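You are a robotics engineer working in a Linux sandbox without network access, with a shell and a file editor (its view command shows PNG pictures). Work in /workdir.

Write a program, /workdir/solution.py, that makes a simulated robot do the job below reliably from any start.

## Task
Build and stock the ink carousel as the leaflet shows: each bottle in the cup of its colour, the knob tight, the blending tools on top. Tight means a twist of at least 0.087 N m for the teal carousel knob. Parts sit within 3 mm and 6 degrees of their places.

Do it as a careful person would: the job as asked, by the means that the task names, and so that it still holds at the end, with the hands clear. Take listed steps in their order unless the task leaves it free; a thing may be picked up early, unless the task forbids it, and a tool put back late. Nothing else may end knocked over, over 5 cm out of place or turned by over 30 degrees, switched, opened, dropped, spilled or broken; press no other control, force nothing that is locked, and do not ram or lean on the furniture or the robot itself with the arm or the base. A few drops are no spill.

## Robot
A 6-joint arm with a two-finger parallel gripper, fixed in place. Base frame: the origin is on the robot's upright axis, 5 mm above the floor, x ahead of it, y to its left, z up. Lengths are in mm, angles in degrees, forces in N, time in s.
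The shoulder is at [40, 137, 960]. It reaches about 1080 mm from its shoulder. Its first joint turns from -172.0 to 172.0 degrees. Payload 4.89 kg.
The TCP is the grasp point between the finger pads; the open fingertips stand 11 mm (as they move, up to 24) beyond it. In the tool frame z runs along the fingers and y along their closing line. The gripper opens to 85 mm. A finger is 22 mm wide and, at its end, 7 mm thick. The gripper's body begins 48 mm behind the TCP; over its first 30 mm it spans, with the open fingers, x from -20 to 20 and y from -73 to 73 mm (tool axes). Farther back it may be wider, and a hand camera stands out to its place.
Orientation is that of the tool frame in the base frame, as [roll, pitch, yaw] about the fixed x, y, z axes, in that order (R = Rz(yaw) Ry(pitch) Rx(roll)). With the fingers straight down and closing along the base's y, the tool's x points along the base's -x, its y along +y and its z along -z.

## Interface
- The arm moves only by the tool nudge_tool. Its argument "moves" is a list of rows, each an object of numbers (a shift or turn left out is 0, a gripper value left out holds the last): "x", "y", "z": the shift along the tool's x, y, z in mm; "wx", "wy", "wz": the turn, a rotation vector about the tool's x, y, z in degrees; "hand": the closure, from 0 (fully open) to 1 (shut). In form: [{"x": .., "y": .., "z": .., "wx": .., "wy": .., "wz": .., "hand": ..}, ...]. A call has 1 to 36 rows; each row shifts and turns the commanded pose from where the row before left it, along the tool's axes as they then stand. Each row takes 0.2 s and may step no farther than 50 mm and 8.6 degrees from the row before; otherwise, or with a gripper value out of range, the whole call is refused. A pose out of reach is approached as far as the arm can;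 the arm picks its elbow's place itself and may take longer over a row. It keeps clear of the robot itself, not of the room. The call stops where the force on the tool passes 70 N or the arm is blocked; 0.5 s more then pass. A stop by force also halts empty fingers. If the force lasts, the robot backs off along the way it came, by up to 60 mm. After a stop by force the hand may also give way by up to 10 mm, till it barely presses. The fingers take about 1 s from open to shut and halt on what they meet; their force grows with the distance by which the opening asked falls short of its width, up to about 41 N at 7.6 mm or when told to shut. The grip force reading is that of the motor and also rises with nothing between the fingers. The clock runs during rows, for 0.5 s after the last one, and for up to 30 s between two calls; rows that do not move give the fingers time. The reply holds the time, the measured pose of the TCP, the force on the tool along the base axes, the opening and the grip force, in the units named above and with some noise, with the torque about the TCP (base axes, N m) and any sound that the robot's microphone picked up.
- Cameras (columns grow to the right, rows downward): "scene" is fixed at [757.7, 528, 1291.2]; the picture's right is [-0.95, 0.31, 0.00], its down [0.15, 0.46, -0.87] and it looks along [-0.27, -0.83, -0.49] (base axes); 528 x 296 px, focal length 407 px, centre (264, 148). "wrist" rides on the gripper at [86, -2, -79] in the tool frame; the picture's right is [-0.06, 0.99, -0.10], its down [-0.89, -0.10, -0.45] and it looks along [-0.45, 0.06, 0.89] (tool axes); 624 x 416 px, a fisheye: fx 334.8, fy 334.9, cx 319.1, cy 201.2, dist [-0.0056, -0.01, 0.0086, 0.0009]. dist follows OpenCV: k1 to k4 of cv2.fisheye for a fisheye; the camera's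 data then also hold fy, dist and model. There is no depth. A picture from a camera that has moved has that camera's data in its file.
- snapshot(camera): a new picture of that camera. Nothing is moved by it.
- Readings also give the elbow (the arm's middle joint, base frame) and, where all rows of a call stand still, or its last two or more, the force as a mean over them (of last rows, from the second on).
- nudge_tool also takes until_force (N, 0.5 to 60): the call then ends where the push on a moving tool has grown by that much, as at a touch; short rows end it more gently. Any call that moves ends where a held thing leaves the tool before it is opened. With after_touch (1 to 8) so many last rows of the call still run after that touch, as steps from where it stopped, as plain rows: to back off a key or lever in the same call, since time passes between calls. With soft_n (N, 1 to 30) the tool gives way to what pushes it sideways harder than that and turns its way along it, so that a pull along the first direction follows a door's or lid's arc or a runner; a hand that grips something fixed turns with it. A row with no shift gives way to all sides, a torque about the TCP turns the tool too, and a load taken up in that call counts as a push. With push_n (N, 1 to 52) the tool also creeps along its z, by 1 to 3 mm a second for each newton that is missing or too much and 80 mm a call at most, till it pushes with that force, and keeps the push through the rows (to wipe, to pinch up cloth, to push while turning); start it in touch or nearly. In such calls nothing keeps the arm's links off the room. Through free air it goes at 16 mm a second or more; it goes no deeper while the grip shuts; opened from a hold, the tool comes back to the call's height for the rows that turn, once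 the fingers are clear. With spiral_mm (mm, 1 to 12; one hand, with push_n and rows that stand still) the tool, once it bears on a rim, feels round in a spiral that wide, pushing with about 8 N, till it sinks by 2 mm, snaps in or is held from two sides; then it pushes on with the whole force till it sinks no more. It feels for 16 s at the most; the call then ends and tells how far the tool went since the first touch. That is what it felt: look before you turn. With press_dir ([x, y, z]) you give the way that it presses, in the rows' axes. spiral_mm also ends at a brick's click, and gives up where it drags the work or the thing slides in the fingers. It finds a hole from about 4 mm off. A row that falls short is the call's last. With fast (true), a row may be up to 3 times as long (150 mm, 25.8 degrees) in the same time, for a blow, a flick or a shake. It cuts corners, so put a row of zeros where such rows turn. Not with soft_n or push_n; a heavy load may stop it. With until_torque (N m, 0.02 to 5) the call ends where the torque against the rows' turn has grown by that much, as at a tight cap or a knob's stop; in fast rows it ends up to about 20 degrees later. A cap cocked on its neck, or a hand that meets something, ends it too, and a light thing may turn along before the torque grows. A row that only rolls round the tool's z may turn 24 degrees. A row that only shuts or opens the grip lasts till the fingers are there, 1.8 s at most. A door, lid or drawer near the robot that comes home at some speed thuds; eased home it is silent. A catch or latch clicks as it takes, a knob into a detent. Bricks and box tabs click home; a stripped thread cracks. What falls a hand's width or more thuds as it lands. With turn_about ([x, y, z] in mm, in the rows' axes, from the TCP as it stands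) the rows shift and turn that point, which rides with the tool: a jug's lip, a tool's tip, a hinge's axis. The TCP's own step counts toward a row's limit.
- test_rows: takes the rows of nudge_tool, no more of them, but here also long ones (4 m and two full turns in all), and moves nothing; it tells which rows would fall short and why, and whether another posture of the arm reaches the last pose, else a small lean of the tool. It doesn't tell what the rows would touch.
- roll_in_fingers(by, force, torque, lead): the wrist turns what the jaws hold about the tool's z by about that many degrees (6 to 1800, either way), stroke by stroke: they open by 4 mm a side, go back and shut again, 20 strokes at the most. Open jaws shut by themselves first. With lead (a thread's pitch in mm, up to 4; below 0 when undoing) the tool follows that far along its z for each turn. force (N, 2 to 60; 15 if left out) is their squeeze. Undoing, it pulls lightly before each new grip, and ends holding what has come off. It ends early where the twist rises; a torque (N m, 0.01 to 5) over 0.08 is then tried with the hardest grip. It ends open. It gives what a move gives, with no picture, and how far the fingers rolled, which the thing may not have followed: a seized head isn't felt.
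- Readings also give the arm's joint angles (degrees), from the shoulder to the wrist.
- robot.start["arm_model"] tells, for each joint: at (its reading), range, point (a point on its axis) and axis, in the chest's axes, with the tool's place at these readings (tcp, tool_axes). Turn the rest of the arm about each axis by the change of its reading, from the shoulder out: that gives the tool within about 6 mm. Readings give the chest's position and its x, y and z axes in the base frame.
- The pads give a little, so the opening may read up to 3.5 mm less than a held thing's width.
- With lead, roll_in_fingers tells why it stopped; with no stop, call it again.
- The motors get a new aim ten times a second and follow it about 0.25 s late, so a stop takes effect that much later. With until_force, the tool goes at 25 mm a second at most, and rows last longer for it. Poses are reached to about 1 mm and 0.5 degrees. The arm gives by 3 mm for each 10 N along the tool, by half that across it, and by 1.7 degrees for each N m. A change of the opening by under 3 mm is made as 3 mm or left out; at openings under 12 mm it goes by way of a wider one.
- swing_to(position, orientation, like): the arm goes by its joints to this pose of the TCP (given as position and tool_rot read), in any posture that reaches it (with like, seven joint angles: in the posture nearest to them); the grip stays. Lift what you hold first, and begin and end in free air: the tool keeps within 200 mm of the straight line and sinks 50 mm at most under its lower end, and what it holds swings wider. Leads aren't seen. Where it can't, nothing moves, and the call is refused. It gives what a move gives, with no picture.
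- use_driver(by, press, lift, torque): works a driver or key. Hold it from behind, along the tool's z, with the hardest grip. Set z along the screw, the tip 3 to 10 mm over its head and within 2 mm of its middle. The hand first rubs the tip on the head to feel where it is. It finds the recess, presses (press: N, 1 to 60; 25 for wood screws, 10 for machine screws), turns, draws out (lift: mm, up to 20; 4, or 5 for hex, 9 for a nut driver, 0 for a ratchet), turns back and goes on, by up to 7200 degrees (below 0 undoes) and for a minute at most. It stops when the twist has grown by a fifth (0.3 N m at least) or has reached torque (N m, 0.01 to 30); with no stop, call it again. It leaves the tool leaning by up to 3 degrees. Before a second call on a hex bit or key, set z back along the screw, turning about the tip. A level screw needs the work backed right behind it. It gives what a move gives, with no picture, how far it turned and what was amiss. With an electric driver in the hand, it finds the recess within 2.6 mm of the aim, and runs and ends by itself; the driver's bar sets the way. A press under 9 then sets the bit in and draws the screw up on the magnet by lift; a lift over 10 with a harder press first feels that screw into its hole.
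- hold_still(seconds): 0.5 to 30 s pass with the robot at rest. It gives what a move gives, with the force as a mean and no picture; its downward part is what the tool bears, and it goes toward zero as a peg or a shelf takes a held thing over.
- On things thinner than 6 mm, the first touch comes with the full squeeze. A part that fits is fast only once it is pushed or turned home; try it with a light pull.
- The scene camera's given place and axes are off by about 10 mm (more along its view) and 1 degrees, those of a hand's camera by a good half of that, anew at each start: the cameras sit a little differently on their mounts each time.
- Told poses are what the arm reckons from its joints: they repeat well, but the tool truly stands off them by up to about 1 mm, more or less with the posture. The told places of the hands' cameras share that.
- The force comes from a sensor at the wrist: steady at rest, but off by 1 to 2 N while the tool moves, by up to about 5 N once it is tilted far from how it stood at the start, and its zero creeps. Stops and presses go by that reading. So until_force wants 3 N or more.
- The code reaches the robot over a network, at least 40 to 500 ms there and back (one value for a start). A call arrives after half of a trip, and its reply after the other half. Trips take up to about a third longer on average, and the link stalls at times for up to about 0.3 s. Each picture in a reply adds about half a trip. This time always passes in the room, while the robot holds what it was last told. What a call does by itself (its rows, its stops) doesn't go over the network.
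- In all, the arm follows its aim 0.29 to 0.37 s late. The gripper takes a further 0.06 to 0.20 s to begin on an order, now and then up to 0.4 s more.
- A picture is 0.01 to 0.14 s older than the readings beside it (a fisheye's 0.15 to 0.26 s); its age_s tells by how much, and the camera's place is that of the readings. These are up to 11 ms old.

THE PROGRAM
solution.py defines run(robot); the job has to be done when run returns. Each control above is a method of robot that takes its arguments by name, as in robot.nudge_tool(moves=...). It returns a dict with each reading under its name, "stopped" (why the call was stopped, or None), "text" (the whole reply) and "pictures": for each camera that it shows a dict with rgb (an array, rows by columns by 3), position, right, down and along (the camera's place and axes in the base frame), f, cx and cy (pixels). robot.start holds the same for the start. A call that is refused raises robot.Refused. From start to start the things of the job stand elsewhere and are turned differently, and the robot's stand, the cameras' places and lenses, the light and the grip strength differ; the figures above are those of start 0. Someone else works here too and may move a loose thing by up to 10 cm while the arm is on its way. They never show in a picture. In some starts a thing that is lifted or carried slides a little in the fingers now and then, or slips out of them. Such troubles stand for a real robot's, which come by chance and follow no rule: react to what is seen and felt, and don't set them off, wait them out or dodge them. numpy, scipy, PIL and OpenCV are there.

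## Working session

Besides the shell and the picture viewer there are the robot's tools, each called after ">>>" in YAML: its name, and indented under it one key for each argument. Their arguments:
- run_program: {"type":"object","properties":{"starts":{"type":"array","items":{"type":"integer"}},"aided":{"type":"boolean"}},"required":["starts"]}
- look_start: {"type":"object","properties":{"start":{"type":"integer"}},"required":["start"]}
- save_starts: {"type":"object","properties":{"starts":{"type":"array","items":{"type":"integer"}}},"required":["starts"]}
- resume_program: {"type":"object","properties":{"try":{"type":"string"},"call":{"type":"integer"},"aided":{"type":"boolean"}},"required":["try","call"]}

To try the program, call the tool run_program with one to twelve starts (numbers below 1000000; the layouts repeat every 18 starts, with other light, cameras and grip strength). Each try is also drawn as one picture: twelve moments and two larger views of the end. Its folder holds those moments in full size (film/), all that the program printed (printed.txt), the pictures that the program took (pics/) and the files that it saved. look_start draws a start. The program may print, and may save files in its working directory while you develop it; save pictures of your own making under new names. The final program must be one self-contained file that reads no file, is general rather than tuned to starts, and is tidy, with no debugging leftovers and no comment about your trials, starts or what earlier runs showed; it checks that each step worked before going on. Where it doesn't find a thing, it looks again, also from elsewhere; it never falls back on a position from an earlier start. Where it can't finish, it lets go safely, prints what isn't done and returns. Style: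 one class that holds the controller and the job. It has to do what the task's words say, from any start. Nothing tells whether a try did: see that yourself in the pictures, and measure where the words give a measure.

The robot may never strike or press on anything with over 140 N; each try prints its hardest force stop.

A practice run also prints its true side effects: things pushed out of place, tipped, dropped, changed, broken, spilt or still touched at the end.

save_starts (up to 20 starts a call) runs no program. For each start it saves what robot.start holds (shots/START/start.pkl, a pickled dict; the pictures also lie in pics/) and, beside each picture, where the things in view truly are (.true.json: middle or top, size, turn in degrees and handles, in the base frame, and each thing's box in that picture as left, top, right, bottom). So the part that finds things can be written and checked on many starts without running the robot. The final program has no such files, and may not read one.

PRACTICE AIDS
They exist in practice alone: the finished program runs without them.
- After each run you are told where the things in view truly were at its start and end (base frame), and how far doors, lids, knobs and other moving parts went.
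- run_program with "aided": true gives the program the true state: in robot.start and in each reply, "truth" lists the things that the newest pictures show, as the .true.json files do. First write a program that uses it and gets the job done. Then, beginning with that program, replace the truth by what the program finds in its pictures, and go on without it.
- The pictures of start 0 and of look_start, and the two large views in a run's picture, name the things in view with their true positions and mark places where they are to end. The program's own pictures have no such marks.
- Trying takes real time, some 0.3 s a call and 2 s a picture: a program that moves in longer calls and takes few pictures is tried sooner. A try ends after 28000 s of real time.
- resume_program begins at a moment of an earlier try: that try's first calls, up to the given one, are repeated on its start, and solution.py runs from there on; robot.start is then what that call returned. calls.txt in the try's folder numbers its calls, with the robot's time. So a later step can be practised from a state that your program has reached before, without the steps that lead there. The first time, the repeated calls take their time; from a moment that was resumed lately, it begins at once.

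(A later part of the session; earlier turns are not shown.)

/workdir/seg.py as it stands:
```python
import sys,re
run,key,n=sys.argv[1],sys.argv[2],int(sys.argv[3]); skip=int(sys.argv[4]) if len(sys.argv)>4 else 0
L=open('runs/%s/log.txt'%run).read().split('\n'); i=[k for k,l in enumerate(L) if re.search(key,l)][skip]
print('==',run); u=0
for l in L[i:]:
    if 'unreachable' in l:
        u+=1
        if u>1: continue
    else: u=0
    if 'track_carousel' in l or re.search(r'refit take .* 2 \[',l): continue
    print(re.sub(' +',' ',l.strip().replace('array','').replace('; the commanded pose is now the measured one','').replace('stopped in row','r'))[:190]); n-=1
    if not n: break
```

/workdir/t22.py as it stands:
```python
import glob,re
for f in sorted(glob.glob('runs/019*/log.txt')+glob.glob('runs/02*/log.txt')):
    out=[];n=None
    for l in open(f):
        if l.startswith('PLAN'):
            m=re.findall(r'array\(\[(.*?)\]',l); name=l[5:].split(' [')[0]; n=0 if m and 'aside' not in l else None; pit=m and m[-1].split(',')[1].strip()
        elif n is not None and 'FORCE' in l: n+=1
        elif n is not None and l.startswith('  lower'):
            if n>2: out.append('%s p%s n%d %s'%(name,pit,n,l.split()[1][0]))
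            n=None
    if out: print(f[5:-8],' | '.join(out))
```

```bash
cd /workdir && for s in 18 13 6; do echo ==== $s; python seg.py 024_start$s '^PLAN knob' 45; done; python t22.py 2>&1 | tail -20
```

```text
==== 18
== 024_start18
PLAN knob [ 797.3 -124.3 733.6] r807 -> [ 524.1 -290.7 883.4] [([9., 0.]), ([-45., 0.])] 0.1s pic 67 t 572.3
refit take knob 1 [0.6 0.5 0. ] sup 0.75 208
hold True w 26.3 sup 0.67 140 pic 69
hold True w 26.3 sup 0.55 141 pic 70
offset [-1.3 -1.3 0. ]
steady [ 0.8 -0.1 0.6] True [ 524.8 -290. 929.6]
. 604.9 [ 525. -289.3 922.6] F [0.1, 0.4, 0.9] T 0.01 w 26.3 j6 -0.8 ['r 6: FORCE']
lower True [ 0. 0. 11.4]
. 610.0 [ 525.1 -290.3 922.8] F [-0.2, -0.4, 3.2] T 0.01 w 26.3 j6 159.2 []
SCREW_DOWN False pic 70
LOST [('knob', '')] pic 71
FOUND knob [ 558.5 -315.9 869.6] [ 0. -0.2 1. ] 0.51 pic 83
took 17s
PLAN knob [ 559.4 -315.9 869.6] r642 -> [ 524.1 -290.6 883.4] [([-90. , 9.9]), ([-45., 0.])] 0.2s pic 85 t 688.1
refit take knob 1 [-0.8 -0.9 0. ] sup 0.60 200
TAKE False pic 85
LOST [('knob', '')] pic 87
FOUND knob [ 567.2 -316.6 877.5] [-1. 0.3 -0. ] 0.68 pic 99
took 19s
PLAN knob [ 568. -316.3 877.5] r650 -> [ 524.4 -290.4 883.4] None 0.0s pic 101 t 776.1
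PLAN knob [ 568. -316.3 877.5] r650 -> [ 477.9 -469.6 733.6] aside None 0.2s pic 103 t 781.0
PLAN knob [ 568.1 -315.5 877.5] r650 -> [ 442.8 -494. 746.9] aside None 1.1s pic 105 t 786.6
NOTE blocker None 6s
SET_ASIDE False pic 104
FAILED ('tool'))]])
^^^^^^^^^^^^^^^^^^^^^^^^^^^^^^^^^^^^^^^^^^^^^^^^^^^^^^^^^^^^^^^^^^^^^^^^^^^^^^^^^^^^^^^^^
File "solution.py", line 1670, in build_tier
super().build_tier([x for x in steps if x[0].name.split()[0] not in SKIP])
~~~~~~~~~~~~~~~~~~^^^^^^^^^^^^^^^^^^^^^^^^^^^^^^^^^^^^^^^^^^^^^^^^^^^^^^^^
File "solution.py", line 1564, in build_tier
self.install(part)
~~~~~~~~~~~~^^^^^^
File "solution.py", line 1686, in install
try: super().install(part)
~~~~~~~~~~~~~~~^^^^^^
File "solution.py", line 1530, in install
raise RuntimeError('the %s could not be put in its place' % part.name)
RuntimeError: the knob could not be put in its place

cpu 114

==== 13
== 024_start13
PLAN knob [ 575.8 -706.3 744.5] r911 -> [ 433.9 -638.8 900.3] [([-63., 0.]), ([-72., 0.])] 0.1s pic 65 t 534.6
refit take knob 1 [-0.3 -0.9 0. ] sup 0.77 201
hold True w 27.1 sup 0.61 130 pic 67
hold True w 27.1 sup 0.36 131 pic 68
offset [-2. 0.6 0. ]
steady [-0.3 0.3 0. ] True [ 435.2 -638.6 945.9]
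. 565.7 [ 435.2 -638.4 939.2] F [0.1, 0.3, 0.6] T 0.01 w 27.1 j6 1.6 ['r 6: FORCE']
lower True [-0.1 0.1 11.7]
. 570.8 [ 435. -638.6 939.2] F [-0.9, -0.5, 3.1] T 0.0 w 27.1 j6 162.1 []
SCREW_DOWN False pic 68
LOST [('knob', '')] pic 69
FOUND knob [ 462.7 -683.9 893.6] [-0.3 1. -0. ] 0.74 pic 81
took 17s
PLAN knob [ 463.3 -684.3 893.6] r826 -> [ 433.9 -639.1 900.3] None 0.0s pic 83 t 651.7
PLAN knob [ 462.4 -684.3 893.6] r826 -> [ 275.3 -756.5 744.5] aside None 0.1s pic 85 t 657.1
PLAN knob [ 463. -684.5 893.6] r826 -> [ 207.6 -712.4 758.3] aside None 1.1s pic 87 t 663.7
NOTE blocker None 2s
SET_ASIDE False pic 86
FAILED ('tool'))]])
^^^^^^^^^^^^^^^^^^^^^^^^^^^^^^^^^^^^^^^^^^^^^^^^^^^^^^^^^^^^^^^^^^^^^^^^^^^^^^^^^^^^^^^^^
File "solution.py", line 1670, in build_tier
super().build_tier([x for x in steps if x[0].name.split()[0] not in SKIP])
~~~~~~~~~~~~~~~~~~^^^^^^^^^^^^^^^^^^^^^^^^^^^^^^^^^^^^^^^^^^^^^^^^^^^^^^^^
File "solution.py", line 1564, in build_tier
self.install(part)
~~~~~~~~~~~~^^^^^^
File "solution.py", line 1686, in install
try: super().install(part)
~~~~~~~~~~~~~~~^^^^^^
File "solution.py", line 1530, in install
raise RuntimeError('the %s could not be put in its place' % part.name)
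RuntimeError: the knob could not be put in its place

cpu 92

==== 6
== 024_start6
PLAN knob [ 778.1 -376.8 735. ] r865 -> [ 556.4 -465.9 889.9] [([-36., 0.]), ([-54., 0.])] 0.1s pic 65 t 615.1
refit take knob 1 [0.1 0.2 0. ] sup 0.83 198
hold True w 27.3 sup 0.77 134 pic 67
hold True w 27.3 sup 0.51 134 pic 68
offset [-1.2 -0.6 0. ]
steady [-0.9 0.4 -0.8] True [ 557.4 -465.4 934.8]
. 652.5 [ 557.7 -465.6 927.3] F [-0.7, 0.6, -0.6] T 0.02 w 27.3 j6 -0.4 ['r 6: FORCE']
lower True [ 0.3 -0.2 11.8]
. 657.3 [ 556. -466. 927.] F [-5.1, -0.2, 4.1] T 0.01 w 27.3 j6 159.7 []
. 659.3 [ 556. -466. 927.] F [-0.8, 0.4, -0.7] T 0.0 w 37.2 j6 159.8 ['heard: thud']
SCREW_DOWN False pic 68
LOST [('knob', '')] pic 69
FOUND knob [ 432.2 -388.9 755.2] [ 0. 0. -1.] 0.81 pic 72
took 2s
PLAN knob [ 432.3 -388.9 755.2] r582 -> [ 556.6 -466. 889.9] None 0.0s pic 74 t 694.1
PLAN knob [ 432.1 -388.8 755.2] r581 -> [ 375.7 -536.5 735. ] aside None 0.0s pic 76 t 699.5
PLAN knob [ 432.2 -389. 755.2] r581 -> [ 352.8 -580.9 748.8] aside [([-63., -46.]), ([-63., 44.])] 0.1s pic 78 t 705.4
refit take knob 1 [-0.4 -0.3 0. ] sup 0.73 276
hold True w 26.7 sup 0.86 162 pic 80
hold True w 26.7 sup 0.77 167 pic 81
steady [-4. -1.7 -1.7] True [ 370.3 -595.9 770.8]
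lower True [-0. -0.6 -1.7]
SET_ASIDE True pic 81
PLAN knob [ 370.4 -588.5 748.8] r695 -> [ 556.7 -466.1 889.9] None 0.0s pic 84 t 757.9
PLAN knob [ 370.1 -588.4 748.8] r695 -> [ 427.3 -610.3 735. ] aside [([-62.5, -46. ]), ([-108., 44.])] 0.2s pic 86 t 762.5
refit take knob 1 [-1.1 2.4 0. ] sup 0.85 217
hold True w 26.7 sup 0.75 126 pic 88
hold True w 26.7 sup 0.73 126 pic 89
steady [-4. 2. 0.6] True [ 422.9 -623. 765.6]
. 805.1 [ 423. -622.9 759.9] F [-4.0, 1.5, 0.9] T -0.43 w 26.7 j6 22.9 ['r 6: FORCE']
lower True [-0.3 0.4 1.4]
SET_ASIDE True pic 89
PLAN knob [ 428.3 -608.9 735. ] r744 -> [ 556.5 -465.8 889.9] [([-72., 0.]), ([-54., 0.])] 0.1s pic 92 t 817.1
refit take knob 1 [-0.4 0.1 0. ] sup 0.81 199
hold True w 27.3 sup 0.49 133 pic 94
hold True w 27.3 sup 0.37 133 pic 95
offset [-2.1 0.6 0. ]
steady [-0.9 0.2 -0.8] True [ 558.5 -466.8 934.3]
. 854.3 [ 558.4 -466.2 928.1] F [-0.7, -0.3, 0.0] T 0.02 w 27.3 j6 0.2 ['r 6: FORCE']
lower True [-0.3 0.4 11.9]
. 859.1 [ 557.8 -467.1 927.8] F [-1.7, -0.6, 2.0] T 0.0 w 27.3 j6 159.7 []
SCREW_DOWN False pic 95
LOST [('knob', '')] pic 96
FOUND knob [ 586.7 -491. 888.4] [-0. 0. -1.] 0.79 pic 108
took 20s
021_start5 large tray p-37. n17 T
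021_start6 ring p-37. n16 F | ring p-37. n14 F
022_start100 large tray p-37. n8 T
022_start102 large tray p-37. n3 T
022_start104 large tray p-37. n3 T
022_start105 large tray p-37. n3 T
022_start106 ring p-37. n6 T
022_start107 ring p0. n4 T
023_start18 ring p-37. n24 F | ring p-37. n19 F | ring p-37. n21 F | ring p-37. n12 T
023_start20 ring p-37. n3 T
023_start21 ring p0. n3 T
023_start22 spacer p-54. n18 F
023_start26 spacer p-54. n19 T
023_start27 ring p-37. n9 T | large tray p-37. n5 T | spacer p44. n16 F
024_start13 ring p-37. n4 T | large tray p-37. n4 T | spacer p-27. n5 T | ring p0. n5 T | small tray p0. n7 T
024_start15 ring p-37. n3 T | large tray p-37. n19 T | spacer p-27. n19 T | ring p0. n5 T | small tray p0. n4 T
024_start16 ring p-37. n4 T | large tray p-37. n6 T | spacer p-37. n18 T | ring p0. n4 T | small tray p0. n4 T
024_start18 ring p-37. n13 T | large tray p-37. n13 T | purple bottle p0. n11 T | ring p0. n8 T | small tray p0. n7 T
024_start5 ring p-37. n9 T | large tray p-37. n7 T | spacer p-27. n7 T | ring p0. n4 T | small tray p0. n3 T
024_start6 ring p-37. n12 T | large tray p-37. n10 T | spacer p-27. n9 T | ring p0. n10 T | small tray p0. n4 T
```

```bash
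cd /workdir && cat src/00_head.py src/10_motion.py
```

```text
"""Builds and stocks the ink carousel.

Every part is a solid of revolution (the trays carry a circle of cups as well). The wrist camera
finds the parts by their outlines; each one is looked at again before it is gripped, while it is
held and after it is set down. Lengths are in mm, angles in degrees, forces in N.
"""
from itertools import product
from types import SimpleNamespace as Record

import cv2
import numpy as np
from scipy.optimize import least_squares, linear_sum_assignment
from scipy.spatial import ConvexHull
from scipy.spatial.distance import cdist
from scipy.spatial.transform import Rotation

UP = np.array([0.0, 0.0, 1.0])
STILL = {'x': 0.0}

# The robot.
FIRST_AXIS = np.array([60.0, 0.0, 960.0])
UPPER_ARM, FOREARM, WRIST_OFFSET, WRIST_LINK, TOOL_LENGTH = 425.0, 392.0, 134.0, 100.0, 242.0
FULL_OPENING = 85.2
LAST_AZIMUTH = -82.0    # farther clockwise the raised arm comes close to its own mast
LINK_RADIUS = 60.0
HAND_BOXES = (((-20, -30, -80), (20, 30, -48)), ((-30, -38, -100), (30, 38, -80)), ((-38, -38, -150), (38, 38, -100)),
              ((-55, -25, -125), (-30, 25, -88)), ((64, -18, -120), (99, 18, -86)), ((38, -18, -142), (90, 18, -112)))
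CAMERA_IN_TOOL = np.array([81.0, 0.0, -77.0])

# The search.
TABLE_HEIGHTS = np.arange(716.0, 765.0, 6.0)
WORKSPACE = ((-350, -1150), (1150, 600))     # corners of the area that is searched for parts
RANGES, BEARINGS = 440, 1200                 # cells of the polar grid that a view is searched on

# Half sections at nominal size, from the bottom round to the top: radius, height, and the material
# of the face that begins there. Sharp corners and changes of material show as lines.
SECTIONS = {
    'foot': [(0, 0, 'dark'), (68, 0, 'dark'), (68, 11, 'dark'), (12, 16, 'dark'), (5, 16, 'steel'),
             (5, 160, 'steel'), (4, 160, 'steel'), (4, 172, 'steel'), (0, 172, '')],
    'large tray': [(5.4, 0, 'white'), (85, 0, 'white'), (85, 5, 'white'), (12.8, 5, 'white'),
                   (12.8, 36, 'white'), (5.4, 36, 'bore'), (5.4, 0, '')],
    'small tray': [(5.4, 0, 'white'), (66, 0, 'white'), (66, 5, 'white'), (12.8, 5, 'white'),
                   (12.8, 28, 'white'), (5.4, 28, 'bore'), (5.4, 0, '')],
    'ring': [(5.7, 0, 'brass'), (17, 0, 'brass'), (17, 9, 'brass'), (5.7, 9, 'bore'), (5.7, 0, '')],
    'spacer': [(5.4, 0, 'black'), (13, 0, 'black'), (13, 62, 'black'), (5.4, 62, 'bore'), (5.4, 0, '')],
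    'knob': [(0, 0, 'teal'), (14.2, 0, 'teal'), (14.2, 13.5, 'teal'), (12.5, 16.5, 'teal'),
             (9, 19.2, 'teal'), (4.5, 20.7, 'teal'), (0, 21, '')],
    'bottle': [(0, 0, 'ink'), (11.5, 0, 'ink'), (12.5, 1.5, 'ink'), (12.5, 33, 'shoulder'),
               (12.5, 36, 'shoulder'), (11.5, 40, 'shoulder'), (9.5, 42.8, 'shoulder'), (7, 44.3, 'neck'),
               (8.2, 49, 'neck'), (8.5, 56.5, 'black'), (8.3, 60, 'black'), (7, 61.3, 'black'),
               (4, 62.3, 'black'), (3.1, 70.5, 'black'), (2, 72, 'black'), (0, 72, '')],
    'tool': [(0, 0, 'foam'), (15.5, 0, 'foam'), (16, 4, 'wood'), (17.6, 4, 'wood'), (17.6, 13, 'wood'),
             (16.3, 15, 'wood'), (7.5, 15, 'wood'), (5.3, 23, 'wood'), (4.7, 30, 'wood'), (5.2, 38, 'wood'),
             (7.5, 48, 'wood'), (10, 57, 'wood'), (11.2, 63, 'wood'), (10.9, 68, 'wood'), (8.8, 73, 'wood'),
             (4.5, 75.8, 'wood'), (0, 76.5, '')],
}
# The cups of a tray: count, radius of their circle, inner and outer radius, height of floor and rim.
CUPS = {'large tray': (10, 66.4, 13.3, 16.5, 5, 16.2), 'small tray': (4, 42.3, 18.8, 22.2, 5, 13.2)}
KIT = {'foot': 1, 'large tray': 1, 'small tray': 1, 'spacer': 1, 'tool': 4, 'bottle': 10, 'ring': 2, 'knob': 1}
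# The heights at which something that falls on the foot or a tray comes to rest.
LEDGES = {'foot': (13,), 'large tray': (5, 15), 'small tray': (5, 12)}
# How well edges must follow an outline: for a part that is expected there, and for one that is searched for.
LEAST_SUPPORT = 0.3
SURE_SUPPORT = {kind: 0.36 if kind in ('bottle', 'tool') else 0.46 for kind in KIT}
# Colours are logarithms against the table's: lightness, red against green, yellow against blue.
OPPONENTS = np.array([[1 / 3, 1, 0.5], [1 / 3, -1, 0.5], [1 / 3, 0, -1]])
# For each kind: its chief material, that material's usual colour, and how far it may stray.
LOOKS = {'foot': ('dark', (-0.85, 0.03, 0.02), (0.65, 0.3, 0.3)),
         'large tray': ('white', (-0.05, 0.04, 0.06), (0.7, 0.3, 0.3)),
         'small tray': ('white', (0.0, 0.04, 0.06), (0.7, 0.3, 0.3)),
         'spacer': ('black', (-1.05, 0.01, 0.0), (0.65, 0.25, 0.25)),
         'tool': ('wood', (-0.25, 0.22, 0.53), (0.7, 0.25, 0.4)),
         'bottle': ('black', (-1.1, 0.03, 0.04), (0.7, 0.35, 0.35)),
         'ring': ('brass', (-0.35, 0.22, 0.95), (1.1, 0.35, 0.65)),
         'knob': ('teal', (-0.5, -0.58, -0.32), (0.8, 0.42, 0.35))}
INKS = {'pink': (-0.08, 0.45, 0.03), 'purple': (-0.31, 0.27, -0.3), 'blue': (-0.3, -0.18, -0.47),
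        'teal': (-0.29, -0.51, -0.25), 'green': (-0.36, -0.32, 0.27), 'yellow': (-0.16, 0.11, 0.75),
        'orange': (-0.28, 0.42, 0.65), 'red': (-0.39, 0.65, 0.36), 'grey': (-0.16, 0.03, 0.04),
        'brown': (-0.45, 0.23, 0.32)}     # in the leaflet's order
HUE = np.array([0.3, 1.0, 1.0])            # lightness counts for little in telling inks apart

# Where a standing part is gripped: height, how far below that the fingers may reach, width, squeeze.
GRIPS = {'ring': (5.2, 3.8, 34, 7), 'large tray': (25, 12, 25.6, 12), 'small tray': (21, 6.3, 25.6, 12),
         'spacer': (50, 10, 26, 7), 'bottle': (52, 6.5, 16.6, 6.5), 'tool': (64, 12, 22.2, 7), 'knob': (8, 6, 27.6, 7)}
# Where a part that has toppled may be gripped, the best place first: distance along its axis, and width.
TOPPLED_GRIPS = {'ring': [(7, 34)], 'spacer': [(40, 26), (22, 26)], 'bottle': [(28, 25), (52, 16.6), (10, 25)],
                 'tool': [(62, 22.2), (9, 35.2)], 'knob': [(9, 27.6)]}
TOPPLED_TILTS = {'ring': (90,), 'spacer': (90,), 'bottle': (90,), 'tool': (97,), 'knob': (90, 180)}
GRIP_PLAY, RELEASE_PLAY = 14.0, 8.0     # how much wider than the part the fingers stand
WORST_COST = 90.0
PITCHES = (0, 15, 27, 37, 46, -22, -36, -45)
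HEADINGS = np.arange(-180.0, 180.0, 9.0)
PUSH_LENGTH = 70.0
THREAD_PITCH, THREAD_LENGTH = 1.25, 8.7
TIGHT = 0.2             # N m: well over what is asked, and under what turns the loaded foot on the table
TIGHT_ENOUGH = 0.12     # N m: what will do where the foot turns along sooner


def unit(v):
    return v / np.maximum(np.linalg.norm(v, axis=-1, keepdims=True), 1e-9)


def turn(vector):
    """The rotation matrix of a rotation vector in degrees."""
    return Rotation.from_rotvec(vector, degrees=True).as_matrix()


def wrap(angle):
    return (angle + 180) % 360 - 180


def polar(radius, azimuth, height=0.0):
    return turn(UP * azimuth)[:, 0] * radius + UP * height


def azimuth_of(point):
    return np.degrees(np.arctan2(point[1], point[0]))


def around(point, reach=220.0):
    """The corners of a square round a point."""
    return point[:2] - reach, point[:2] + reach


def pointing(heading, pitch=0.0):
    """The tool with its fingers down, tipped toward the heading by the pitch; the camera trails behind."""
    return turn(UP * heading) @ np.diag([-1.0, 1.0, -1.0]) @ turn([0, -pitch, 0])


def placed(part, base, rot=None):
    """A copy of a part at another pose."""
    return Record(**{**vars(part), 'base': base, 'rot': part.rot if rot is None else rot})


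def sample(image, points):
    """The image's values at points (last axis: column, row), interpolated."""
    flat = np.asarray(points, np.float32).reshape(-1, 2)
    padded = np.resize(flat, (len(flat) // 256 + 1, 256, 2))
    values = cv2.remap(image, padded, None, cv2.INTER_LINEAR).reshape((-1,) + image.shape[2:])
    return values[:len(flat)].reshape(np.shape(points)[:-1] + image.shape[2:])


class CarouselBuilder:
    """The controller and the job."""

    def __init__(self, robot):
        self.robot = robot
        self.shapes = {kind: self.build_shape(kind) for kind in SECTIONS}
        self.mount = np.zeros(6)    # the wrist camera's shift and turn from its told place
        self.scale = 1.0            # the kit's size against nominal
        self.table = float(np.mean(TABLE_HEIGHTS))
        self.parts = []
        self.failures = []          # tool poses at which a grip or a push came to nothing
        self.held = self.in_hand = None
        self.read(robot.start)

    # ---------------------------------------------------------------- the arm

    def read(self, reply):
        self.position = np.array(reply['position'], float)
        self.rot = Rotation.from_euler('xyz', reply['tool_rot'], degrees=True).as_matrix()
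        self.opening = reply['grip_width']
        self.reply = reply
        if self.held is not None:
            self.held.base, self.held.rot = self.position + self.rot @ self.in_hand[0], self.rot @ self.in_hand[1]

    def nudge(self, rows, **options):
        """Runs rows; tells whether all of them were carried out."""
        for first in range(0, len(rows), 36):
            self.read(self.robot.nudge_tool(moves=rows[first:first + 36], **options))
            if self.reply['stopped'] or 'out of reach' in self.reply['text']:
                return False
        return True

    @staticmethod
    def posture(position, rot):
        """The arm's chain of joints for a tool pose, with its first and last joint angle and its spare reach."""
        wrist = position - rot[:, 2] * TOOL_LENGTH
        x, y = wrist[:2] - FIRST_AXIS[:2]
        swing = np.arctan2(y, x) - np.arcsin(min(WRIST_OFFSET / np.hypot(x, y), 1))
        side = np.array([-np.sin(swing), np.cos(swing), 0])
        link = unit(np.cross(rot[:, 2], side))
        knuckle = wrist - link * WRIST_LINK
        forearm = knuckle - side * WRIST_OFFSET
        span = forearm - FIRST_AXIS
        length = min(np.linalg.norm(span), UPPER_ARM + FOREARM)
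        ahead = (length ** 2 + UPPER_ARM ** 2 - FOREARM ** 2) / (2 * length)
        elbow = FIRST_AXIS + unit(span) * ahead + np.cross(unit(span), side) * np.sqrt(max(UPPER_ARM ** 2 - ahead ** 2, 0))
        return Record(chain=np.array([wrist, knuckle, forearm, elbow]), swing=np.degrees(swing),
                      roll=np.degrees(np.arctan2(link @ rot[:, 1], -link @ rot[:, 0])),
                      spare=UPPER_ARM + FOREARM - np.linalg.norm(span))

    def attitude(self, position, rot):
        """A tool orientation as heading (the one that the last joint allows) and lean about the tool's x and y."""
        lean = Rotation.align_vectors([[0, 0, 1]], [-rot[2]])[0]
        level = rot @ lean.inv().as_matrix()
        swing = self.posture(position, rot).swing
        heading = np.degrees(np.arctan2(-level[1, 0], -level[0, 0]))
        return np.r_[swing + wrap(heading - swing), lean.as_rotvec(degrees=True)[:2]]

    def rows_through(self, poses, step=45.0, angle=8.0):
        """The rows that lead from the present pose through the given ones."""
        rows, position, rot = [], self.position, self.rot
        for goal, goal_rot in poses:
            begin, end = np.r_[position, self.attitude(position, rot)], np.r_[goal, self.attitude(goal, goal_rot)]
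            change = end - begin
            count = max(np.linalg.norm(change[:3]) / step, (abs(change[3]) + np.linalg.norm(change[4:])) / angle)
            for state in np.linspace(begin, end, int(count) + 2)[1:]:
                next_rot = pointing(state[3]) @ turn([state[4], state[5], 0])
                row = np.r_[(state[:3] - position) @ rot, Rotation.from_matrix(rot.T @ next_rot).as_rotvec(degrees=True)]
                rows.append(dict(zip(('x', 'y', 'z', 'wx', 'wy', 'wz'), map(float, row))))
                position, rot = state[:3], next_rot
        return rows

    def reachable(self, poses):
        """Whether the arm can follow the way through these poses."""
        for coarseness in (1, 1.5, 2.2, 3.3, 5):
            rows = self.rows_through(poses, 60 * coarseness, 20 * coarseness)
            if len(rows) <= 36:
                try:
                    return 'every row is in reach' in self.robot.test_rows(moves=rows)['text']
                except self.robot.Refused:
                    break
        return False

    def move(self, poses, step=45.0, **options):
        """Moves through poses and comes to rest; tells whether it got there."""
        return self.nudge(self.rows_through(poses, step) + [STILL, STILL], **options)

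    def steady_force(self):
        """The force on the tool at rest, as a mean."""
        self.read(self.robot.hold_still(seconds=0.5))
        return np.array(self.reply.get('mean force', self.reply['force']))

    def set_opening(self, width):
        self.nudge([{'hand': float(np.clip(1 - width / FULL_OPENING, 0, 1))}, STILL, STILL])

    def snap(self):
        return self.make_view(self.robot.snapshot(camera='wrist')['pictures']['wrist'],
                              self.position, self.rot, self.opening)
```

```bash
cd /workdir && cat src/50_job.py
```

```text
    # ---------------------------------------------------------------- handling

    def settle(self, goal, rot):
        """Trims the tool's pose until the readings agree with it."""
        for _ in range(3):
            if np.linalg.norm((goal - self.position) * [1, 1, 0.3]) < 0.4:
                break
            self.move([(goal, rot)], step=10)

    def hold(self, part):
        """Notes a part's present pose as its pose in the hand."""
        self.held, self.in_hand = part, ((part.base - self.position) @ self.rot, self.rot.T @ part.rot)

    def withdraw(self):
        """Draws the empty hand straight up, clear of all parts."""
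        self.move(self.way_to(self.position, self.rot)[:2], step=25)

    def let_go(self):
        self.held = None
        self.set_opening(self.opening + RELEASE_PLAY + 1)
        self.withdraw()

    def approach(self, position, rot):
        """Takes the empty hand to a pose, feeling its way down; tells whether nothing was in the way."""
        way = self.way_to(position, rot)
        return self.move(way[:-1]) and self.move(way[-1:], step=5, until_force=6)

    def take(self, part, rot, overview):
        """Grips a part and lifts it; tells whether it is in the hand."""
        width, yaw = self.grip_width(part, rot), azimuth_of(part.rot[:, 2])
        self.set_opening(width + GRIP_PLAY)
        grip = self.grip_position(part, rot)
        above = UP * (self.surface(part)[:, 2].max() + 8 - (self.hand_points(width)[0] @ rot[2]).min() - grip[2])
        if not self.approach(grip + above, rot):
            return False
        view = self.snap()
        shift = self.refit([part], [view], self.on_table(part), (6, 4, 2, 1.3))
        merit, length = self.support(part, [view], self.others(part))
        if np.linalg.norm(shift) > 5 or length > 100 and merit < LEAST_SUPPORT:
            return False
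        self.refit([part], [view, overview], self.on_table(part, 0.5), (2, 1.3, 1))
        if self.lying(part):
            rot = turn(UP * (azimuth_of(part.rot[:, 2]) - yaw)) @ rot
        grip = self.grip_position(part, rot)
        self.settle(grip + above, rot)
        self.move([(grip, rot)], step=4, until_force=5)
        if self.position[2] - grip[2] > 2.5:
            return False
        self.set_opening(width - GRIPS[part.kind][3])
        if abs(self.opening - width) > 3.5:
            self.set_opening(width + GRIP_PLAY)
            return False
        part.base = part.base - self.rot[:, 1] * ((self.middle(part) - self.position) @ self.rot[:, 1])
        self.hold(part)
        self.gripped = Record(width=self.opening, part=placed(part, part.base), view=self.snap())
        self.move([(self.position + UP * 25, rot)], step=8)
        return self.holding()

    def holding(self):
        """Whether the fingers still have the part between them; one that has slipped out counts as lost."""
        if self.held is not None and self.opening < self.gripped.width - 4:
            self.held.lost, self.held = True, None
        return self.held is not None

    def check_hold(self, view):
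        """Whether the part is still in the hand; follows it if it has slid in the fingers."""
        if self.holding():
            part, across, zero = self.held, self.rot[:, 1], np.zeros(3)
            slides = np.outer(np.arange(0, 18, 0.5), -UP)
            support = self.support(part, [view], (), slides)[0]
            mismatch = self.mismatch(part, view, slides, self.gripped.part, self.gripped.view)
            best = (support - 2.5 * mismatch).argmax()
            if best > 2 and support[best] > support[0] + 0.08 and mismatch[best] < 0.9 * mismatch[0]:
                freedom = np.array([np.r_[UP, zero], np.r_[across / 2, zero], np.r_[np.cross(across, UP) / 2, zero],
                                    np.r_[zero, 2 * across]])
                slid = self.fit([placed(part, part.base + slides[best])], [view], freedom, (), (3, 2, 1.3, 1),
                                self.position + self.rot[:, 2] * 15)[0]
                part.base, part.rot = slid.base, slid.rot
                self.hold(part)
        return self.held is not None

    def push_clear(self, part):
        """Slides a part that can't be gripped to where it has more room; tells whether there was a way to."""
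        plan = self.plan_push(part)
        if plan is not None:
            position, rot, stroke = plan
            self.failures.append((position, rot))
            self.set_opening(0)
            if self.approach(position + UP * 2, rot):
                self.move([(position, rot)], step=1, until_force=4)
                position[2] = max(position[2], self.position[2] + 0.5)
                self.move([(position, rot), (position + stroke, rot)], step=5, until_force=8)
                self.move([(self.position - unit(stroke) * 5 + UP * 3, rot)], step=5)
                part.base, part.lost = part.base + stroke, True
            self.withdraw()
        return plan is not None

    def hover(self, seat, rot, height):
        """The tool's pose that has the held part this high above its seat."""
        base, relative = self.in_hand
        if not seat.tilt:
            rot = Rotation.align_vectors([UP], [rot @ relative[:, 2]])[0].as_matrix() @ rot
        return self.seat_place(seat, self.held.kind, rot @ relative) + UP * height - rot @ base, rot

    def bring(self, seat, rot):
        """Carries the held part to just above a seat and lines it up; tells whether that went well."""
        height = seat.entry * self.scale + 7
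        arrived = self.move(self.way_to(*self.hover(seat, rot, height))[:-2], step=30)
        if not (self.check_hold(self.snap()) and arrived):
            return False
        arrived = self.move(self.way_to(*self.hover(seat, rot, height))[-2:], step=5, until_force=6)
        view = self.snap()
        if not (self.check_hold(view) and arrived):
            return False
        if seat.carrier.mounted:
            self.track_carousel([view, self.carousel_view], seat.carrier, 0.5)
            merit, length = self.support(self.top_tray(), [view], self.others(self.top_tray()))
            if length > 150 and merit < LEAST_SUPPORT:
                return False
        self.settle(*self.hover(seat, rot, height))
        return True

    def lower(self, seat, rot, enough):
        """Lowers the held part till it rests less than `enough` above its seat.

        Where it sticks, it is raised a little and gives way to what pushes it sideways, or else feels round.
        """
        idle, aside, height, stuck_at, probes = self.steady_force(), np.zeros(3), np.inf, np.inf, []
        for _ in range(36):
            before, inside, aim = height, height < (seat.entry - 16) * self.scale, min(height, 0) - 3
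            position, rot = self.hover(seat, rot, aim)
            free = self.move([(position + aside, rot)], step=4 if inside else 2.5, until_force=8 if inside else 4.5)
            height = self.position[2] - position[2] + aim
            if not self.holding() or free and height < -7:
                return False
            if height < enough and (not free or height > aim + 0.7):
                return True
            if before - height < 0.7:
                position[2] = self.position[2] + 2.5
                self.move([(position + aside, rot)], step=3)
                push = (self.steady_force() - idle) * [1, 1, 0]
                pushed = np.linalg.norm(push) > 1.3
                if pushed or height < stuck_at - 3:
                    centre = aside + pushed * unit(push) * (0.6 + 0.15 * min(np.linalg.norm(push), 6))
                    stuck_at, spacing = height, 0.9 if height < seat.entry * self.scale - 4 else 1.4
                    probes = [centre] * int(pushed) + [centre + polar(spacing * ring, azimuth_of(push) + angle)
                                                       for ring in (1, 2) for angle in (0, 120, 240, 60, 180, 300)]
                if not probes or len(probes) % 6 == 0 and not self.check_hold(self.snap()):
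                    return False
                aside = probes.pop(0)
                self.move([(position + aside, rot)], step=3)
        return False

    def deliver(self, seat, rot):
        """Sets the held part on a seat and lets go; tells whether it got there."""
        part = self.held
        if not self.bring(seat, rot):
            return False
        if part.kind == 'knob' and seat.carrier is self.foot:
            done = self.lower(seat, rot, np.inf) and self.screw_down(seat)
        else:
            done = self.lower(seat, rot, 2.5 if seat.carrier.mounted else 6.0)
        if done:
            self.let_go()
            part.rot = self.resting(part.kind, tilt=seat.tilt, yaw=azimuth_of(part.rot[:, 2 if seat.tilt else 0])).rot
            part.base = self.seat_place(seat, part.kind, part.rot)
        return done

    def put_down(self):
        """Frees the hand after a try that failed: what it holds goes back on the table, unless that is stuck."""
        part = self.held
        if self.holding() and self.move(self.way_to(self.position, self.rot)[:2], step=5, until_force=7):
            for tilt in (0, *TOPPLED_TILTS.get(part.kind, ())[:1]):
                seat = self.free_seat(part, tilt)
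                setting = self.holding() and self.plan_setting(part, self.position, self.rot, seat, self.others(part))
                if setting:
                    self.deliver(seat, setting.rot)
        if self.holding():
            drop = self.surface(part)[:, 2].min() - self.table + 3
            self.move([(self.position - UP * drop, self.rot)], step=3, until_force=5)
            self.let_go()
            part.lost = True
        self.withdraw()

    def transfer(self, part, seat):
        """One try at moving a part to a seat; tells whether it got there, or None if the hand has no way to."""
        overview = self.inspect(part)
        plan = self.plan(part, seat)
        if plan is None:
            return None
        taking, setting = plan
        grip = self.grip_position(part, taking)
        if not self.take(part, taking, overview):
            self.failures.append((grip, taking))
        elif self.deliver(seat, setting):
            return True
        self.put_down()
        return False

    def set_aside(self, part, depth=0):
        """Moves a part to a free spot, upright if that can be done, or else moves what hems it in.

        Tells whether there was anything to try.
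        """
        tilts = (0,) if self.upright(part) else (0, TOPPLED_TILTS[part.kind][0])
        mounted, part.mounted = part.mounted, False
        for tilt in tilts:
            spot = self.free_seat(part, tilt).carrier.base
            self.review(self.look_at(spot), spot)
            if self.transfer(part, self.free_seat(part, tilt)) is not None:
                return True
        part.mounted = mounted
        blocker = depth < 2 and self.blocker(part, [self.free_seat(part, tilt) for tilt in tilts])
        if blocker and self.set_aside(blocker, depth + 1):
            return True
        return self.rise(part) < 3 and self.push_clear(part)

    # ---------------------------------------------------------------- the knob

    def twist(self):
        return self.reply['torque'][2]

    def screw_down(self, seat):
        """Screws the held knob down from where it meets the thread; tells whether it has come tight on the small tray.

        A knob that binds higher up, or never comes tight, is unscrewed again.
        """
        knob, width, turned, centre = self.held, self.opening, 0.0, self.position[:2]
        whole = 360 * THREAD_LENGTH * self.scale / THREAD_PITCH
        while self.holding() and turned < 1.7 * whole:
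            roll, idle = self.reply['joint angles'][-1], self.twist()
            row = {'wz': 8.0, 'z': 8 * THREAD_PITCH / 360}
            options = {'push_n': 3} if turned < 300 else {}
            free = self.nudge([row] * int(np.clip((165 - roll) / 8, 1, 36)), until_torque=0.06, **options)
            tight = not free and self.tighten(idle)
            turned += self.reply['joint angles'][-1] - roll
            if tight and turned > 0.6 * whole:
                print('The knob is tight at %.2f N m.' % tight)
                return True
            if tight:
                break
            self.held = None
            self.set_opening(width + 10)
            knob.base = np.r_[centre, self.seat_place(seat)[2] + max(whole - turned, 0) * THREAD_PITCH / 360]
            knob.rot, rot = np.eye(3), pointing(self.posture(knob.base, pointing(0)).swing + 130)
            self.move([(self.grip_position(knob, rot), rot)])
            self.settle(self.grip_position(knob, rot), rot)
            self.set_opening(width - 6)
            self.hold(knob)
        for _ in range(3):
            if not self.holding() or 'come off' in self.reply['text']:
                break
            self.read(self.robot.roll_in_fingers(by=-1200, force=40, lead=-THREAD_PITCH))
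        return False

    def tighten(self, idle):
        """Turns on in small steps with the hardest grip; gives the twist if the knob has come tight, else None."""
        twists = [self.twist() - idle]
        while twists[-1] < TIGHT and len(twists) < 80 and self.reply['joint angles'][-1] < 170:
            if len(twists) > 8 and max(twists[-8:]) < 0.04:
                return None
            self.nudge([{'wz': 0.6, 'hand': 1.0}])
            twists.append(self.twist() - idle)
        if twists[-1] >= TIGHT:
            return twists[-1]
        lasting = np.median(twists[-60:])
        return lasting if len(twists) >= 60 and lasting > TIGHT_ENOUGH else None

    # ---------------------------------------------------------------- the job

    def seated(self, part):
        """Whether the part shows on its seat, from above or else from one side."""
        for aside in (0, -90, 90):
            if not self.inspect_carousel(aside):
                break
            shift = self.refit([part], [self.carousel_view], self.on_table(part))
            there = np.linalg.norm(shift) < 3.5 and self.in_place(part, self.carousel_view)
            self.reseat()
            if there:
                return True
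        return False

    def install(self, part):
        """Puts a part on its seat on the carousel and sees that it is there."""
        seat = part.seat
        if part.kind == 'large tray':
            self.make_room()
        for _ in range(12):
            done = self.transfer(part, seat)
            if done is None and not self.set_aside(part):
                break
            over_seat = np.linalg.norm((part.base - self.seat_place(seat))[:2]) < 6
            if done or part.lost and over_seat and part.kind != 'knob':
                part.base, part.rot = self.seat_place(seat), turn(UP * azimuth_of(part.rot[:, 0]))
                part.mounted, part.lost = True, False
                if self.seated(part):
                    return
                part.mounted, part.lost = False, True
            self.inspect_carousel()
        raise RuntimeError('the %s could not be put in its place' % part.name)

    def make_room(self):
        """Moves loose parts away from where the large tray will hang over them or bar the hand."""
        for part in self.others(self.foot):
            radius = self.shapes[part.kind].radius
            needed = (self.shapes['large tray'].radius + radius) * self.scale + (15 if part.kind in ('ring', 'knob') else 6)
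            for _ in range(4):
                if part.mounted or part.kind == 'large tray' or np.linalg.norm(part.base - self.foot.base) > needed:
                    break
                self.set_aside(part)

    def on_post(self, height, **limits):
        return self.make_seat(self.foot, UP * height, self.shapes['foot'].height - height, **limits)

    def in_cup(self, tray, index):
        count, circle, _, _, floor, rim = CUPS[tray.kind]
        return self.make_seat(tray, polar(circle, 360 * index / count, floor), rim - floor)

    def check_stock(self):
        """Looks the carousel over from three sides; a bottle or tool that has left its cup counts as lost."""
        views = self.look_round(self.middle(self.foot))
        for tray in self.carousel():
            if tray.kind in CUPS:
                self.track_carousel(views, tray)
        for part in self.carousel():
            if part is not self.foot and part.seat.carrier is self.top_tray():
                verdicts = [self.in_place(part, view) for view in views]
                if False in verdicts and True not in verdicts:
                    part.mounted, part.lost = False, True

    def build_tier(self, steps):
        """Puts the parts on their seats in order, till a last look finds them all there."""
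        for part, part.seat in steps:
            self.install(part)
        for _ in range(3):
            self.check_stock()
            missing = [part for part, _ in steps if not part.mounted]
            if not missing:
                return
            for part in missing:
                self.install(part)
        raise RuntimeError('parts do not stay in their cups')

    def build(self):
        """The leaflet's steps, in their order."""
        self.take_stock()
        (large,), (small,), (spacer,), (knob,) = map(self.of_kind, ('large tray', 'small tray', 'spacer', 'knob'))
        rings = sorted(self.of_kind('ring'), key=lambda ring: self.apart(ring, self.foot))
        bottles = {bottle.ink: bottle for bottle in self.of_kind('bottle')}
        self.inspect_carousel()
        self.build_tier([(rings[0], self.on_post(16)), (large, self.on_post(24.7)),
                         *[(bottles[ink], self.in_cup(large, large.cups.index(ink))) for ink in INKS],
                         (spacer, self.on_post(61)), (rings[1], self.on_post(123))])
        self.build_tier([(small, self.on_post(132)), (knob, self.on_post(160, most_pitch=5)),
                         *[(tool, self.in_cup(small, index)) for index, tool in enumerate(self.of_kind('tool'))]])

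    def stand_back(self):
        """Sets down what the hand still holds and takes it well clear of everything."""
        if self.carousel():
            self.put_down()
            azimuth = max(azimuth_of(self.position), LAST_AZIMUTH + 20)
            height = self.clear_height() + 120
            way = [(np.r_[self.position[:2], max(self.position[2], height - 60)], self.rot),
                   (polar(520, azimuth, height), pointing(azimuth))]
            if self.reachable(way):
                self.move(way)

    def run(self):
        for action in (self.build, self.stand_back):
            try:
                action()
            except Exception as trouble:
                print('Stopped:', trouble)
        missing = [part.name for part in self.parts if not part.mounted]
        if not self.carousel():
            print('Not done: nothing has been built.')
        elif missing:
            print('Not done, still to be put in place:', ', '.join(missing))
        else:
            print('The carousel is built and stocked.')


def run(robot):
    CarouselBuilder(robot).run()
```

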